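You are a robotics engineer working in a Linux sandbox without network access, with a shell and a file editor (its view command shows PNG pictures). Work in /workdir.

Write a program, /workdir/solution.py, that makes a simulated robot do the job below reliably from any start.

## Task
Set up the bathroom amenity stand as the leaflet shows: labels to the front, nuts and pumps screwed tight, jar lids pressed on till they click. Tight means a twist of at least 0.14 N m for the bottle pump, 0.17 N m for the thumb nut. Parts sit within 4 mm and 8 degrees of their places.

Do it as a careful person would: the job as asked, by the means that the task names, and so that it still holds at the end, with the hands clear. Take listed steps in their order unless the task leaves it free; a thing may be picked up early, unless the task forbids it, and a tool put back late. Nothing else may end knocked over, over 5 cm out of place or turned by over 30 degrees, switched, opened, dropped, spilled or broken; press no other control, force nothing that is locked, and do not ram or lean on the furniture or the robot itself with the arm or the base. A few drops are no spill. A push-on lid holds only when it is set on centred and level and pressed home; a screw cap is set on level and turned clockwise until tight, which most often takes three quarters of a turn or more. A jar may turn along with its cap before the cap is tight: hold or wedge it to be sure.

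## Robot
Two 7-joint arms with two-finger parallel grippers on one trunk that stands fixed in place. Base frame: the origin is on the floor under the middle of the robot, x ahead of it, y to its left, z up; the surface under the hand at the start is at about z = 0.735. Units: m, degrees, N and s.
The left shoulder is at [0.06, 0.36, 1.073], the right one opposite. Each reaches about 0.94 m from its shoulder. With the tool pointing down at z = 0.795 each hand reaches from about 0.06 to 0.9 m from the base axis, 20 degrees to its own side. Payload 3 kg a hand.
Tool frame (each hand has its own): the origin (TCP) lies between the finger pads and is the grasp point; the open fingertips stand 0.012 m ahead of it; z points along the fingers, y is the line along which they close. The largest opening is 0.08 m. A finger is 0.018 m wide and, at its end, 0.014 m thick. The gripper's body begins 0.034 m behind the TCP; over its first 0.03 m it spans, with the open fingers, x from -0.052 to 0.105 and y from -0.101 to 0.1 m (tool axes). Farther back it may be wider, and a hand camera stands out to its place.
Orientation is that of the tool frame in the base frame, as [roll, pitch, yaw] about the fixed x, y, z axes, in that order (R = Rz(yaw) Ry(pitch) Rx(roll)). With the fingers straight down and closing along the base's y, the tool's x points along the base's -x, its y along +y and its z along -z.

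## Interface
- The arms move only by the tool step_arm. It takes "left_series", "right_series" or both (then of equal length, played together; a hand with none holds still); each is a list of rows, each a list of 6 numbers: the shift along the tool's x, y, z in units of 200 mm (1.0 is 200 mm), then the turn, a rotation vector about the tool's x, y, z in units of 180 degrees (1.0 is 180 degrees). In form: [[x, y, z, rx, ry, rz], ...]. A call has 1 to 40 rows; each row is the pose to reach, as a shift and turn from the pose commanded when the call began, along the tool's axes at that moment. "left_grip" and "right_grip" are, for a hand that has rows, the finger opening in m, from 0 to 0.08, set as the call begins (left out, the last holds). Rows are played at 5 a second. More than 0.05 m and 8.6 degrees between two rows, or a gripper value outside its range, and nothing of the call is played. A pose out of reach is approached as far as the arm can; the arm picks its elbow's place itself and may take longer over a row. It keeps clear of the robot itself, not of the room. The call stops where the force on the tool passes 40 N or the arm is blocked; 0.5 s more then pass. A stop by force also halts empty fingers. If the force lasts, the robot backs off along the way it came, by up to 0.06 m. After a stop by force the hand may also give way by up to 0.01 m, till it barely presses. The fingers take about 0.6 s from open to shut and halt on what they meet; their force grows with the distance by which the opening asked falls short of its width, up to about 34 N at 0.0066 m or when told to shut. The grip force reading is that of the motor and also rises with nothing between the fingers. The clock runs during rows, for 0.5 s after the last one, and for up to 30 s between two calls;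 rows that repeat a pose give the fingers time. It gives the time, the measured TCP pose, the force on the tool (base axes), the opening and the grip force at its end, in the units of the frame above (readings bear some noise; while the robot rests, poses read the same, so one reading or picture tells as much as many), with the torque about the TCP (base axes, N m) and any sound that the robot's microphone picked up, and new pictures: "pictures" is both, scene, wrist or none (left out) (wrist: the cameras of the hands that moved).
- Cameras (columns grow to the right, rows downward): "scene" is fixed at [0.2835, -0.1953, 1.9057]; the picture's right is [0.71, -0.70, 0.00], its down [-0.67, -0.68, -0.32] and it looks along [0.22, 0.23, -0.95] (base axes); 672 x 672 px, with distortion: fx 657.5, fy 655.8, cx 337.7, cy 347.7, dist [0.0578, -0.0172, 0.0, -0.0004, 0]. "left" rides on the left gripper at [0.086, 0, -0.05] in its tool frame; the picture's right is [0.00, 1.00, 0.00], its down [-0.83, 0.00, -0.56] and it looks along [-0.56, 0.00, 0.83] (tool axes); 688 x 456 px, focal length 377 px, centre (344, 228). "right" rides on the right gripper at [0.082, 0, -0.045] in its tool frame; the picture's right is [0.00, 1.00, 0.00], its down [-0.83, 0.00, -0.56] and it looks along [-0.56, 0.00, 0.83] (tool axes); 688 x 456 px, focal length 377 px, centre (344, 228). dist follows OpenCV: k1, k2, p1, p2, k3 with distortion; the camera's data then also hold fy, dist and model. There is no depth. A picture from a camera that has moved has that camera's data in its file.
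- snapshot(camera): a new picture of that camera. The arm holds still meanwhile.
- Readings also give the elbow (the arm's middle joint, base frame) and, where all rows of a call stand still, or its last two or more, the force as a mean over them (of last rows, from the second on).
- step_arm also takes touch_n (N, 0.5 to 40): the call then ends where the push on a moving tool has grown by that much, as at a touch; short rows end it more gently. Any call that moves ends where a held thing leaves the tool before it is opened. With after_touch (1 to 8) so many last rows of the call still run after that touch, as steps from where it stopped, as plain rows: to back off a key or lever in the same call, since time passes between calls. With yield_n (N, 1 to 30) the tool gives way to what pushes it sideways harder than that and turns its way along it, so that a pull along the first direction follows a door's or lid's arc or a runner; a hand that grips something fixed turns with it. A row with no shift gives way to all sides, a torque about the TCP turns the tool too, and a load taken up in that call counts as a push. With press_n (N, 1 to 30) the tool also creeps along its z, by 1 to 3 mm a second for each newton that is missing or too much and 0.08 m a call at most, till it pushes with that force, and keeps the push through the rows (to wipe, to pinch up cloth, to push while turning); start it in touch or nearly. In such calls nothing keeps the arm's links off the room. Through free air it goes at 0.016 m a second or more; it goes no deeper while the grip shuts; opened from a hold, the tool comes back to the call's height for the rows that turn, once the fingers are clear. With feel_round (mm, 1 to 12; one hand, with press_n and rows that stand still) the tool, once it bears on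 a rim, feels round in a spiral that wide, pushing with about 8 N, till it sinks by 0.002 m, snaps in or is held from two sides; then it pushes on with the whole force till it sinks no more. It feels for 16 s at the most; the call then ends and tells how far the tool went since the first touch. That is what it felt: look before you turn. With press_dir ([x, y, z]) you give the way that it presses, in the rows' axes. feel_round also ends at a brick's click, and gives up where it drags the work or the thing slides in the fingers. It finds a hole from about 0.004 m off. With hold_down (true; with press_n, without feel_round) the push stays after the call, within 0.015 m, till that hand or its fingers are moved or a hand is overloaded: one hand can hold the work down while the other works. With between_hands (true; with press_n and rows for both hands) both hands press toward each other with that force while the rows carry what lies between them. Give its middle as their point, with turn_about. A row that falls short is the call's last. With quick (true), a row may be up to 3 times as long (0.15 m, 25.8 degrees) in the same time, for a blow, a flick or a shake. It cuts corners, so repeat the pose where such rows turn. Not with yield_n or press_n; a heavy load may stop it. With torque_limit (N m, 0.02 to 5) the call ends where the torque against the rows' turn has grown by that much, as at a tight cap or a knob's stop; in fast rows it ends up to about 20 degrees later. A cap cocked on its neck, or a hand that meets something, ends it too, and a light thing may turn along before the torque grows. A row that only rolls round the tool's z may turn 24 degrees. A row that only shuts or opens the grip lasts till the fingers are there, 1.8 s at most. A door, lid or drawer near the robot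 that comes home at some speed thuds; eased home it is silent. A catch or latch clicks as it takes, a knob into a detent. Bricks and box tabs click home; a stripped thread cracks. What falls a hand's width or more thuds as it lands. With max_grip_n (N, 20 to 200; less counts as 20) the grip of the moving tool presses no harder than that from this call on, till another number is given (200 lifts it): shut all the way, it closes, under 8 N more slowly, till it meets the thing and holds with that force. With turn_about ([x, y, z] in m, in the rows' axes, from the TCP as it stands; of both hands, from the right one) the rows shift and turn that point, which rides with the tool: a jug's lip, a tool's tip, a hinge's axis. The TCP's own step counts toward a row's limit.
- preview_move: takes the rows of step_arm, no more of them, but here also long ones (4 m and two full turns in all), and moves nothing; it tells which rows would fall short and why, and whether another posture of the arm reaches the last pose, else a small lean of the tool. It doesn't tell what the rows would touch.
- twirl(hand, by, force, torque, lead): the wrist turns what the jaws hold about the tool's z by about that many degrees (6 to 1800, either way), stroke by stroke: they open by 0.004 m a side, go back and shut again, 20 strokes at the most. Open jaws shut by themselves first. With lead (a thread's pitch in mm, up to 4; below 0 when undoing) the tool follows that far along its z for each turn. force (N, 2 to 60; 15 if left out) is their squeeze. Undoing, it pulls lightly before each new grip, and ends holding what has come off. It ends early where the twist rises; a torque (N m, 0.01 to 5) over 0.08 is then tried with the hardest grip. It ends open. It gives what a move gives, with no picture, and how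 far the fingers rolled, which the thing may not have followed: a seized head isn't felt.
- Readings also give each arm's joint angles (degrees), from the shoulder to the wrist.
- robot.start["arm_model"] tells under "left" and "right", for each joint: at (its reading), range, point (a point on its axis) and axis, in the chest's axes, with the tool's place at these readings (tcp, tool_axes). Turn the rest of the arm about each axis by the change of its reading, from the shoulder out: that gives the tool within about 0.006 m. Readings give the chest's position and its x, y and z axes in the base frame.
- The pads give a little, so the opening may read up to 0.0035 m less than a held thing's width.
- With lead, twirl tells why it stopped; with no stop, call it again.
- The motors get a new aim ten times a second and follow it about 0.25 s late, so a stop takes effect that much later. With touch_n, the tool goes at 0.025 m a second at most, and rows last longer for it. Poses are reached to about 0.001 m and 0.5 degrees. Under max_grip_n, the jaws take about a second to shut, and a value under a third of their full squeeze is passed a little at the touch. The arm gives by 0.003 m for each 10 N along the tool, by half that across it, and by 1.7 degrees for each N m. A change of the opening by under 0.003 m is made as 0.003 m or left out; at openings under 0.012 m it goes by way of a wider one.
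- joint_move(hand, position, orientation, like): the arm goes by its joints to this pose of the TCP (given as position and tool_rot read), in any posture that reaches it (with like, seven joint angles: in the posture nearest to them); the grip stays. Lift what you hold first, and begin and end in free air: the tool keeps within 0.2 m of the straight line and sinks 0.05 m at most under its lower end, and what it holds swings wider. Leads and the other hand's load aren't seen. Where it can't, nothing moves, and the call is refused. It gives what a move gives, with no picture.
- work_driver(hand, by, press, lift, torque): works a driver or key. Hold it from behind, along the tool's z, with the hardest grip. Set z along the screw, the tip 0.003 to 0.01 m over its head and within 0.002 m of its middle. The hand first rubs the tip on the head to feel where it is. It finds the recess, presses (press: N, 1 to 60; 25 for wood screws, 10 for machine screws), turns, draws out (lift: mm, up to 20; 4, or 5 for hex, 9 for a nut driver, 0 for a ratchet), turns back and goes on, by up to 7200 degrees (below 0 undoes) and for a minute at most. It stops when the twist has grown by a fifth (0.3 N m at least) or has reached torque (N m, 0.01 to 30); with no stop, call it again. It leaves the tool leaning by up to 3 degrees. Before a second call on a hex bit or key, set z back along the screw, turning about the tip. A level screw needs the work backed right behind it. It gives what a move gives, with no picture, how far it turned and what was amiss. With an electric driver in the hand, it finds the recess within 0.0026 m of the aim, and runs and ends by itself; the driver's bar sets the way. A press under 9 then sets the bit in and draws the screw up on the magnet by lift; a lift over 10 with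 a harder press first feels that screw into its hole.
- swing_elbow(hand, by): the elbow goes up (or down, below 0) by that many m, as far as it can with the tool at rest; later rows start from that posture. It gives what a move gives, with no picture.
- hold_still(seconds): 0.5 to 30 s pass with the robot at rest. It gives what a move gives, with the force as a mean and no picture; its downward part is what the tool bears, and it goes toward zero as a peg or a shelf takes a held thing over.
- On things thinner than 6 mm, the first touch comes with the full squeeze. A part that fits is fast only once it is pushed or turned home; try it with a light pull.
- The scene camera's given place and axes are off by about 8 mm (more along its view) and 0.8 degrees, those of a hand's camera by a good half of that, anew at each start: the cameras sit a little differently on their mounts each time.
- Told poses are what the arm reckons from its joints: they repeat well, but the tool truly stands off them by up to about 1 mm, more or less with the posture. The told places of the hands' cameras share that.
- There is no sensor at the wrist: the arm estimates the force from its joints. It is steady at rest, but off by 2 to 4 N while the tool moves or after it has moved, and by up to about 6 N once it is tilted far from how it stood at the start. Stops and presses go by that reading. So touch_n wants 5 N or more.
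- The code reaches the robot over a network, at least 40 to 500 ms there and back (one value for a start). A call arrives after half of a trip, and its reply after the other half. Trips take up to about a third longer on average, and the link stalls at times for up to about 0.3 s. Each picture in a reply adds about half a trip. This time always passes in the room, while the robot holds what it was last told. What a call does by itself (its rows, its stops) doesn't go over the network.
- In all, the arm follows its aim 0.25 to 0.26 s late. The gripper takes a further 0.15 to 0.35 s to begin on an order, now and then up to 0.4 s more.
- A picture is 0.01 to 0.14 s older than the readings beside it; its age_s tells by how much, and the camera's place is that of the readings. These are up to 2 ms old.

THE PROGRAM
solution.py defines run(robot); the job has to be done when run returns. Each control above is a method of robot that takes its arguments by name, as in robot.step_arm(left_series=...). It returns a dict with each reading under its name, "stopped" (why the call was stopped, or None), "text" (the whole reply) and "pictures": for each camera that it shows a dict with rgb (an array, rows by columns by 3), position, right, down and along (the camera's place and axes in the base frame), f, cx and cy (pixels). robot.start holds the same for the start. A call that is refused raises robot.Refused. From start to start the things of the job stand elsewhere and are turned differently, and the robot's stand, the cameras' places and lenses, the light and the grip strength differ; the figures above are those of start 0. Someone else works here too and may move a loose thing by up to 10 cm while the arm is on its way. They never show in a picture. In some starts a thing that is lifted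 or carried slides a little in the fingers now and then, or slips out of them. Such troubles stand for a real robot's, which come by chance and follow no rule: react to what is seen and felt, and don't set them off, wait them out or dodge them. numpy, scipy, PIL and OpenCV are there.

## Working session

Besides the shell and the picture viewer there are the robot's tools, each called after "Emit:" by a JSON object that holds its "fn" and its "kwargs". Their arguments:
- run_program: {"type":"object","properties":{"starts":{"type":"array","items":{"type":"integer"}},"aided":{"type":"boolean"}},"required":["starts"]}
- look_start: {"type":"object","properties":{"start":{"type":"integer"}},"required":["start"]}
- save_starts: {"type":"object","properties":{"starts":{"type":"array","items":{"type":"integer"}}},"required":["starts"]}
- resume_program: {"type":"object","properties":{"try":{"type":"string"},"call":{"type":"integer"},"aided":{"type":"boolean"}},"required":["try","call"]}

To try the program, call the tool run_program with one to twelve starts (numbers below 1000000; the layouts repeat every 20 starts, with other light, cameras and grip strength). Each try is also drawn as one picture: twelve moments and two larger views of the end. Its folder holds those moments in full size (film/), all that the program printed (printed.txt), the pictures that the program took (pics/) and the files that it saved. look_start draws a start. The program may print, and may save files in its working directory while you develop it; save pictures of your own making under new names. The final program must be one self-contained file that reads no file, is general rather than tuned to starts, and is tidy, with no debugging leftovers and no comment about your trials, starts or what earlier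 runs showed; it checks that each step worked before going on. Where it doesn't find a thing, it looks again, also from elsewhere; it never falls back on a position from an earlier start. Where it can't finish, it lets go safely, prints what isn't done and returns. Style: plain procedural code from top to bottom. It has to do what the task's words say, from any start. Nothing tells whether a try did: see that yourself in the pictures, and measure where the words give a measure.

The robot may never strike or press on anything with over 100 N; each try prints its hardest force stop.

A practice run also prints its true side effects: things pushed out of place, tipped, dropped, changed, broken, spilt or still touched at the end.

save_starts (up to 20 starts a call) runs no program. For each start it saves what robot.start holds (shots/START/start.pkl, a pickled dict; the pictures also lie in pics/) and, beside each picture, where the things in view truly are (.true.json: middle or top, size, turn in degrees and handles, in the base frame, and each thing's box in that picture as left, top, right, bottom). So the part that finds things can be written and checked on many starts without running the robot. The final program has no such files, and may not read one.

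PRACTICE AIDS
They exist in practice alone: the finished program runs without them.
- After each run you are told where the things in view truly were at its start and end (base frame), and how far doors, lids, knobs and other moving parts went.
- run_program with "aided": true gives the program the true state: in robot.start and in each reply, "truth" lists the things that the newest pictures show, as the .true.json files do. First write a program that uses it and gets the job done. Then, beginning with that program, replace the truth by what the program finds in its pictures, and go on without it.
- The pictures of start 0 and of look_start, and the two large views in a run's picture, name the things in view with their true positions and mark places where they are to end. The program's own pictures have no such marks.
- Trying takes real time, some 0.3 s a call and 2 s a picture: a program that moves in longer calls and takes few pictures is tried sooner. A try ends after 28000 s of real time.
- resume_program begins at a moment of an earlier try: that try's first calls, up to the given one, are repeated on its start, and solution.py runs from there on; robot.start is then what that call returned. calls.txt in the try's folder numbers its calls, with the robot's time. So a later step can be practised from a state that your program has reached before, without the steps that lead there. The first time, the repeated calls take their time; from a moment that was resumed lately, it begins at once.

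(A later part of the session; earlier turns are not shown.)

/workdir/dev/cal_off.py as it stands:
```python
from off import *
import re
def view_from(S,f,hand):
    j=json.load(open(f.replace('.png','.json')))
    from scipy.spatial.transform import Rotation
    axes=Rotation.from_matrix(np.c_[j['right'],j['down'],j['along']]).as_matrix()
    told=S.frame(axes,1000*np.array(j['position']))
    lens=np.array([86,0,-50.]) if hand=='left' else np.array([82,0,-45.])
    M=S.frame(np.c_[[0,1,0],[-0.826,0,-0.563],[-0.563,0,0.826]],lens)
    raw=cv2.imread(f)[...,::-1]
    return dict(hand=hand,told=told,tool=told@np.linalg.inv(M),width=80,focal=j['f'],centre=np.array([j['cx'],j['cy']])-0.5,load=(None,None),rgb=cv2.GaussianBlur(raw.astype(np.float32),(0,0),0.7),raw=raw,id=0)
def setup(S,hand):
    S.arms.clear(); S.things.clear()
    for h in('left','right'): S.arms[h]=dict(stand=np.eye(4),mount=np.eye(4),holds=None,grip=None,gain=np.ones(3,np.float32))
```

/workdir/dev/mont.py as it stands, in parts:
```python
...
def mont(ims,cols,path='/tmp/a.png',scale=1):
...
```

Emit:
{"fn": "run_program", "kwargs": {"starts": [211,219]}}

```text
start 211: the program ran to its end; ended at 2061 s after 915 calls; force stops 0; side effects: none; picture: runs/019_start211/film.png
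truly, at the start (base frame, m): tooth mug middle [0.707, -0.437, 0.783], turned -6.0 degrees; tooth mug middle [0.687, -0.672, 0.762], turned 162.0 degrees; cotton bud jar middle [0.622, -0.425, 0.77], turned -90.0 degrees; cotton pad jar middle [0.622, -0.503, 0.77], turned -90.0 degrees; soap dish middle [0.434, 0.082, 0.752], turned -163.0 degrees; small sign middle [0.62, -0.575, 0.781], turned 0.0 degrees; shampoo bottle middle [0.622, 0.25, 0.795], turned 25.0 degrees; shower gel bottle middle [0.657, 0.147, 0.795], turned -19.0 degrees; body lotion bottle middle [0.602, 0.061, 0.795], turned 148.0 degrees; locking bar middle [0.74, -0.17, 0.76], turned -90.0 degrees; soap bar middle [0.495, -0.616, 0.754], turned -77.0 degrees; bottle pump middle [0.725, 0.215, 0.807], turned -90.0 degrees; bottle pump middle [0.725, 0.153, 0.807], turned -90.0 degrees; bottle pump middle [0.725, 0.091, 0.807], turned -90.0 degrees; thumb nut middle [0.53, 0.23, 0.752], turned -90.0 degrees; thumb nut middle [0.53, 0.175, 0.752], turned -90.0 degrees
truly, at the end (base frame, m): tooth mug middle [0.541, -0.023, 0.791], turned -74.0 degrees; tooth mug middle [0.541, -0.093, 0.791], turned 176.0 degrees; cotton bud jar middle [0.541, -0.159, 0.778], turned -30.0 degrees; cotton pad jar middle [0.541, -0.221, 0.778], turned -98.0 degrees; soap dish middle [0.541, -0.302, 0.764], turned 90.0 degrees; small sign middle [0.63, -0.309, 0.789], turned 90.0 degrees; shampoo bottle middle [0.632, -0.064, 0.803], turned -88.0 degrees; shower gel bottle middle [0.631, -0.129, 0.803], turned -88.0 degrees; body lotion bottle middle [0.631, -0.194, 0.803], turned -88.0 degrees; locking bar middle [0.632, -0.128, 0.837], turned -90.0 degrees; soap bar middle [0.542, -0.301, 0.773], turned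 -91.0 degrees; bottle pump middle [0.627, -0.064, 0.824], turned -93.0 degrees; bottle pump middle [0.626, -0.129, 0.824], turned -92.0 degrees; bottle pump middle [0.626, -0.194, 0.824], turned -91.0 degrees; thumb nut middle [0.632, -0.014, 0.849], turned -159.0 degrees; thumb nut middle [0.631, -0.244, 0.849], turned 36.0 degrees
Trouble with the right thumb nut: it has been moved
Trouble with the soap dish: it has slid too far
Trouble with the soap dish: the fingers met something
The stand is set up.

start 219: the program ran to its end; ended at 1652 s after 757 calls; force stops 0; side effects: none; picture: runs/019_start219/film.png
truly, at the start (base frame, m): tooth mug middle [0.812, -0.241, 0.783], turned 1.0 degrees; tooth mug middle [0.803, -0.349, 0.783], turned -54.0 degrees; cotton bud jar middle [0.672, -0.275, 0.77], turned -90.0 degrees; cotton pad jar middle [0.672, -0.353, 0.77], turned -90.0 degrees; soap dish middle [0.498, 0.233, 0.753], turned 65.0 degrees; small sign middle [0.67, -0.425, 0.781], turned 0.0 degrees; shampoo bottle middle [0.655, 0.437, 0.791], turned 140.0 degrees; shower gel bottle middle [0.641, 0.329, 0.795], turned 161.0 degrees; body lotion bottle middle [0.618, 0.226, 0.795], turned 6.0 degrees; locking bar middle [0.79, -0.02, 0.76], turned -90.0 degrees; soap bar middle [0.578, -0.429, 0.757], turned 27.0 degrees; bottle pump middle [0.775, 0.365, 0.807], turned -90.0 degrees; bottle pump middle [0.775, 0.303, 0.807], turned -90.0 degrees; bottle pump middle [0.775, 0.241, 0.807], turned -90.0 degrees; thumb nut middle [0.58, 0.38, 0.752], turned -90.0 degrees; thumb nut middle [0.58, 0.325, 0.752], turned -90.0 degrees
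truly, at the end (base frame, m): tooth mug middle [0.591, 0.129, 0.791], turned -26.0 degrees; tooth mug middle [0.591, 0.059, 0.791], turned -163.0 degrees; cotton bud jar middle [0.592, -0.007, 0.778], turned -156.0 degrees; cotton pad jar middle [0.591, -0.07, 0.778], turned 157.0 degrees; soap dish middle [0.591, -0.152, 0.764], turned -90.0 degrees; small sign middle [0.681, -0.158, 0.789], turned 90.0 degrees; shampoo bottle middle [0.681, 0.088, 0.803], turned -88.0 degrees; shower gel bottle middle [0.681, 0.023, 0.803], turned -88.0 degrees; body lotion bottle middle [0.681, -0.042, 0.803], turned -88.0 degrees; locking bar middle [0.681, 0.022, 0.837], turned -90.0 degrees; soap bar middle [0.591, -0.152, 0.773], turned -90.0 degrees; bottle pump middle [0.676, 0.088, 0.824], turned -92.0 degrees; bottle pump middle [0.676, 0.023, 0.824], turned -90.0 degrees; bottle pump middle [0.676, -0.042, 0.824], turned -91.0 degrees; thumb nut middle [0.681, 0.138, 0.849], turned -125.0 degrees; thumb nut middle [0.681, -0.092, 0.849], turned -126.0 degrees
Trouble with the pink jar's lid: it has been moved
The stand is set up.
```

```bash
cd /workdir; cp solution.py /tmp/cur.py; (cd src; cat [a-h]_*.py | grep -v '# DEV$') | diff -q - solution.py && echo same_as_src; diff -q solution.py runs/019_start211/solution.py && echo same_as_019; ls runs | tail -4; cp -r src src_019; cp solution.py final_019.py; cd dev; (OMP_NUM_THREADS=1 python3 t_lean.py 019_start211 >/tmp/c1.txt 2>&1 & OMP_NUM_THREADS=1 python3 t_lean.py 019_start219 > /tmp/c2.txt 2>&1; wait); cat /tmp/c1.txt /tmp/c2.txt
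```

```text
same_as_src
same_as_019
018_start218
018_start219
019_start211
019_start219
/workdir/runs/019_start211 [ 585.6 -170.2  735.     0.1   -0.     0. ]
  831_right.png [0.95 0.56] lean -0.3 middle [-0.3 -0.7 -0. ]
  833_right.png [0.77 0.74] lean 0.4 middle [-0.7 -0.3 -0. ]
  908_right.png [0.85 0.69] lean -0.3 middle [-0.4 -0.5 -0. ]
  932_right.png [0.96 0.72] lean 7.4 middle [ 3.5  0.3 -0.2]
  951_right.png [0.94 0.71] lean 7.2 middle [ 3.8 -0.  -0.3]
  956_right.png [0.9 0.7] lean 7.2 middle [ 4.   0.1 -0.2]
  963_right.png [0.92 0.71] lean 7.2 middle [ 3.8 -0.  -0.3]
  965_right.png [0.82 0.93] lean 7.2 middle [ 3.4  0.1 -0.2]
/workdir/runs/019_start219 [636.8 -18.9 735.    0.   -0.    0.1]
  594_right.png [0.9 0.7] lean -0.2 middle [-0.8  0.1  0. ]
  601_right.png [0.9  0.75] lean 0.3 middle [-0.8  0.  -0. ]
  639_right.png [0.89 0.74] lean 0.1 middle [-1.   0.2  0. ]
  684_right.png [0.71 0.39] lean 0.6 middle [-1.1 -0.  -0. ]
  717_right.png [0.98 0.55] lean -0.0 middle [-1. -0. -0.]
  739_right.png [0.92 0.66] lean -0.1 middle [-1.   0.1  0. ]
  809_right.png [0.92 0.7 ] lean -0.2 middle [-0.5  0.2  0. ]
  813_right.png [0.9  0.68] lean -0.1 middle [-0.4  0.3  0. ]
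```

```bash
cd /workdir; for d in runs/019_start211 runs/019_start219 runs/018_start210 runs/018_start214 runs/018_start219; do echo $d $(stat -c '%y' $d/solution.py $d/pics/000_left.png $d/film.png | cut -c12-19); done; cd dev; python3 - <<'E'
from off import *
fs=sorted(glob.glob('/workdir/runs/019_start211/pics/*.png'),key=lambda f:int(os.path.basename(f).split('_')[0]))
fs=[f for f in fs if int(os.path.basename(f).split('_')[0])>=905]; print([os.path.basename(f)[:-4] for f in fs])
sel=fs[:9]+fs[-7:] if len(fs)>16 else fs
ims=[]
for f in sel:
    im=np.ascontiguousarray(cv2.imread(f)[...,::-1]); im=np.clip(255*(im/255.)**0.7,0,255).astype(np.uint8); cv2.putText(im,os.path.basename(f),(5,35),0,1.1,(255,255,0),3); ims.append(im)
mont(ims,4,scale=0.7)
E
tail -1 /workdir/runs/019_start211/calls.txt
```

```text
runs/019_start211 13:21:32 00:00:00 00:00:00
runs/019_start219 13:21:33 00:00:00 00:00:00
runs/018_start210 12:37:36 00:00:00 00:00:00
runs/018_start214 12:37:01 00:00:00 00:00:00
runs/018_start219 12:37:01 00:00:00 00:00:00
['906_right', '908_right', '910_right', '912_right', '915_right', '923_right', '925_right', '927_right', '930_right', '932_right', '935_right', '937_right', '939_right', '945_right', '949_right', '951_right', '954_right', '956_right', '958_right', '960_right', '963_right', '965_right', '972_right', '978_right', '980_right']
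915 2060.9 s step_arm
```

View /tmp/a.png

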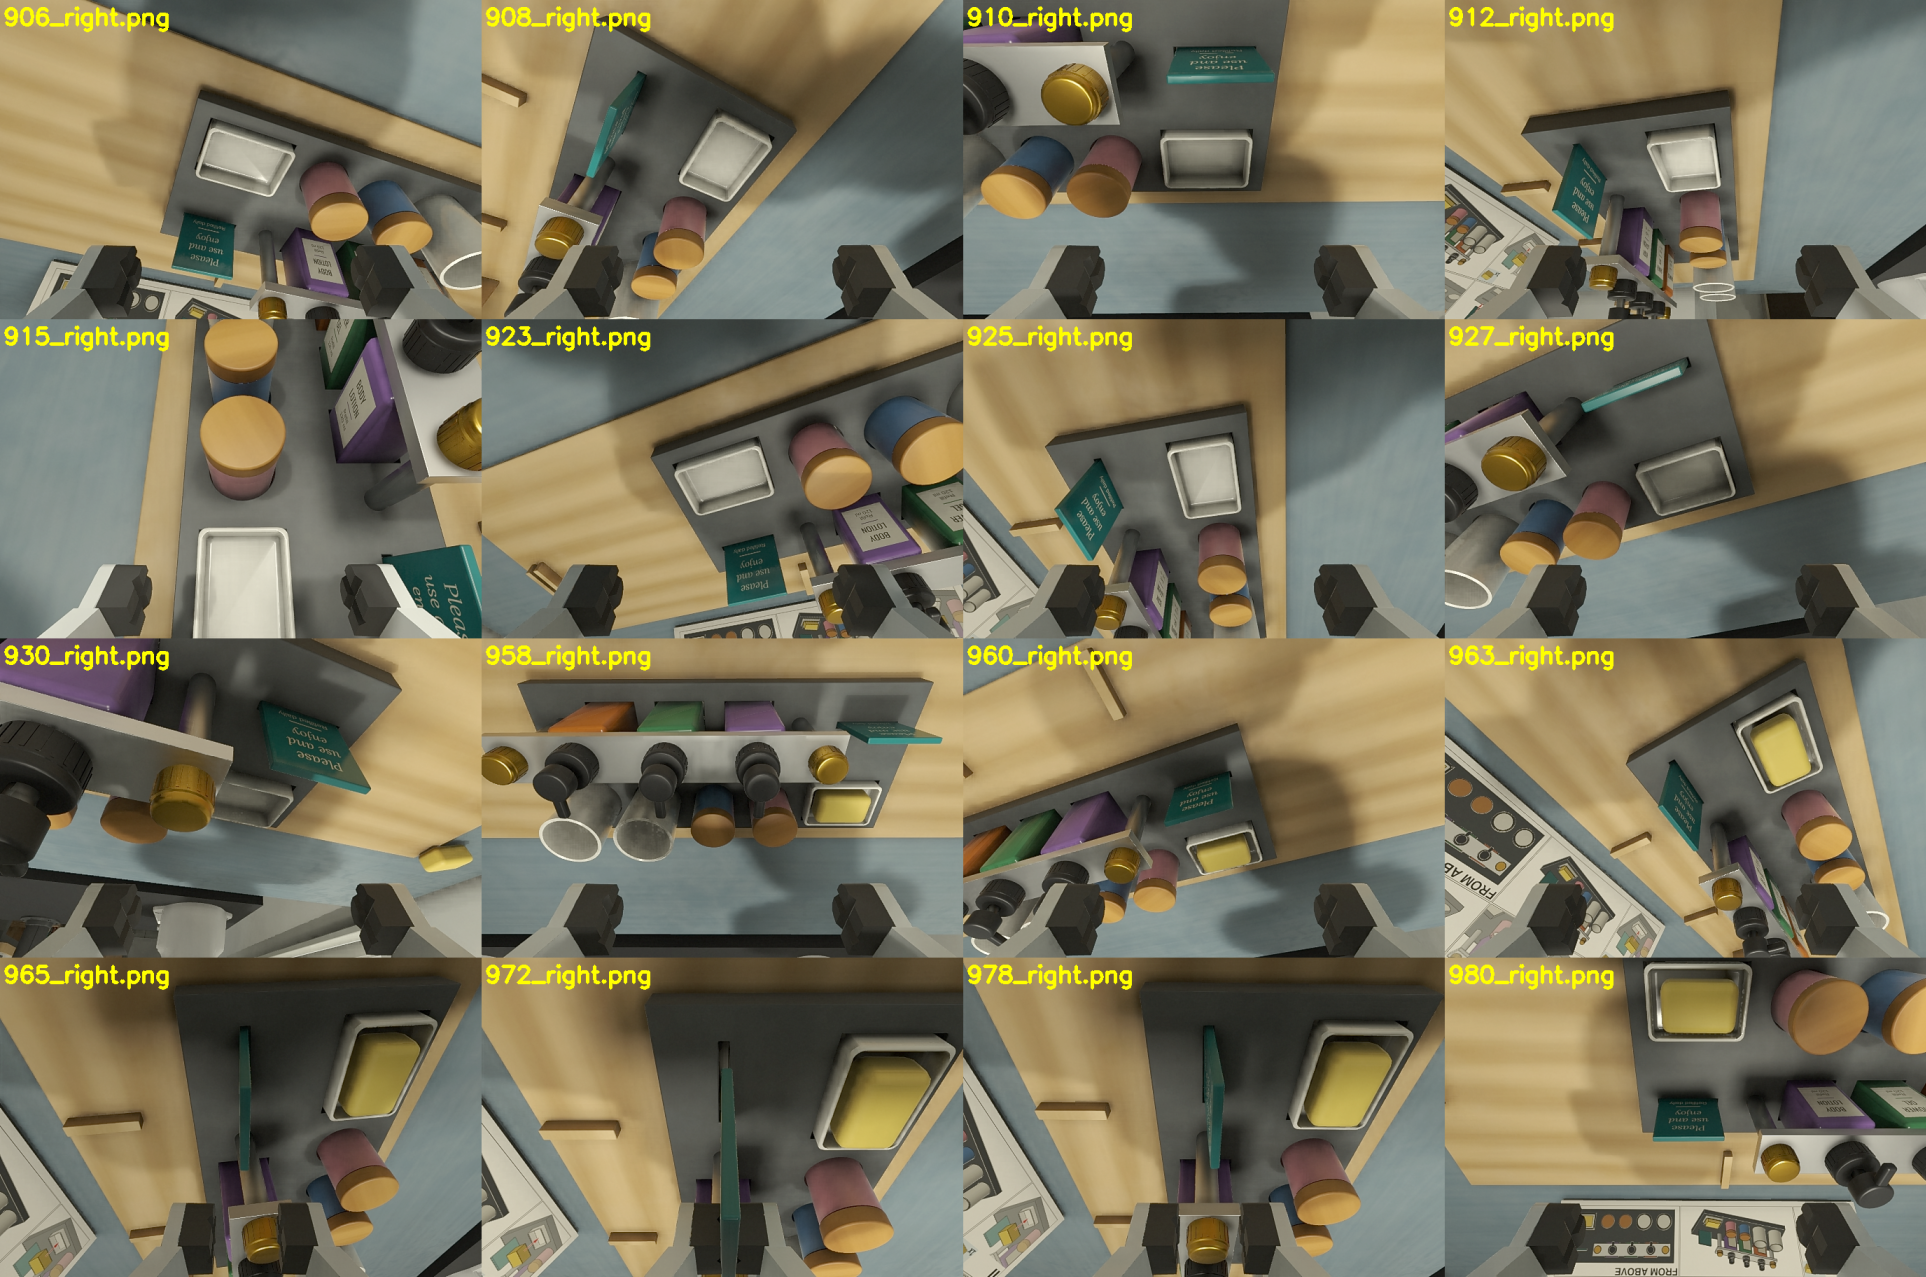

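```bash
cd /workdir; diff final_018.py solution.py; python3 -m py_compile solution.py && echo compiles; grep -nE "DEV|truth|pickle|open\(|imwrite|start ?[0-9]|trial[s ]run|TODO" solution.py | head; cd dev; python3 - <<'E'
from off import *
fs=sorted(glob.glob('/workdir/runs/019_start219/pics/*.png'),key=lambda f:int(os.path.basename(f).split('_')[0]))[-3:]
mont([cv2.imread(f)[...,::-1] for f in fs],3,scale=0.9)
E
```

```text
1952a1953,1958
> def stand_upright(hand):
>     """Lets the sign, which tips in its slot as it is let go, settle between the nearly shut fingers."""
>     play(hand, STILL, 16)
>     play(hand, STILL * 8, 8)
> 
> 
1976a1983,1984
>             if final and kind == "sign" and move["width"] < 8:
>                 stand_upright(hand)
compiles
```

View /tmp/a.png

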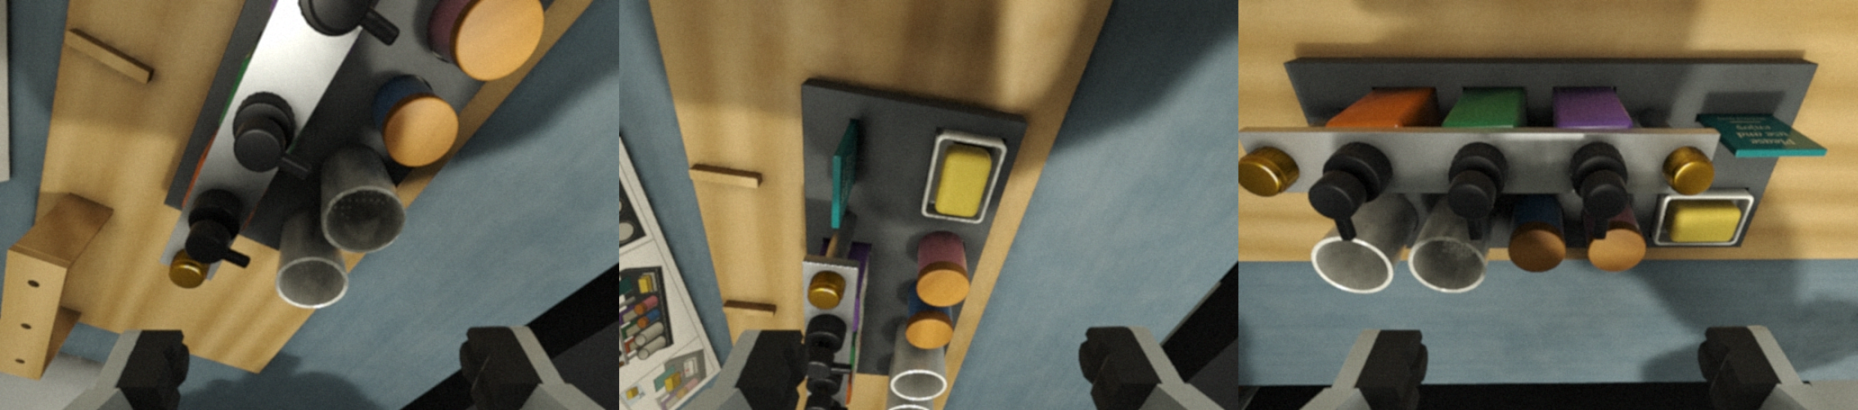

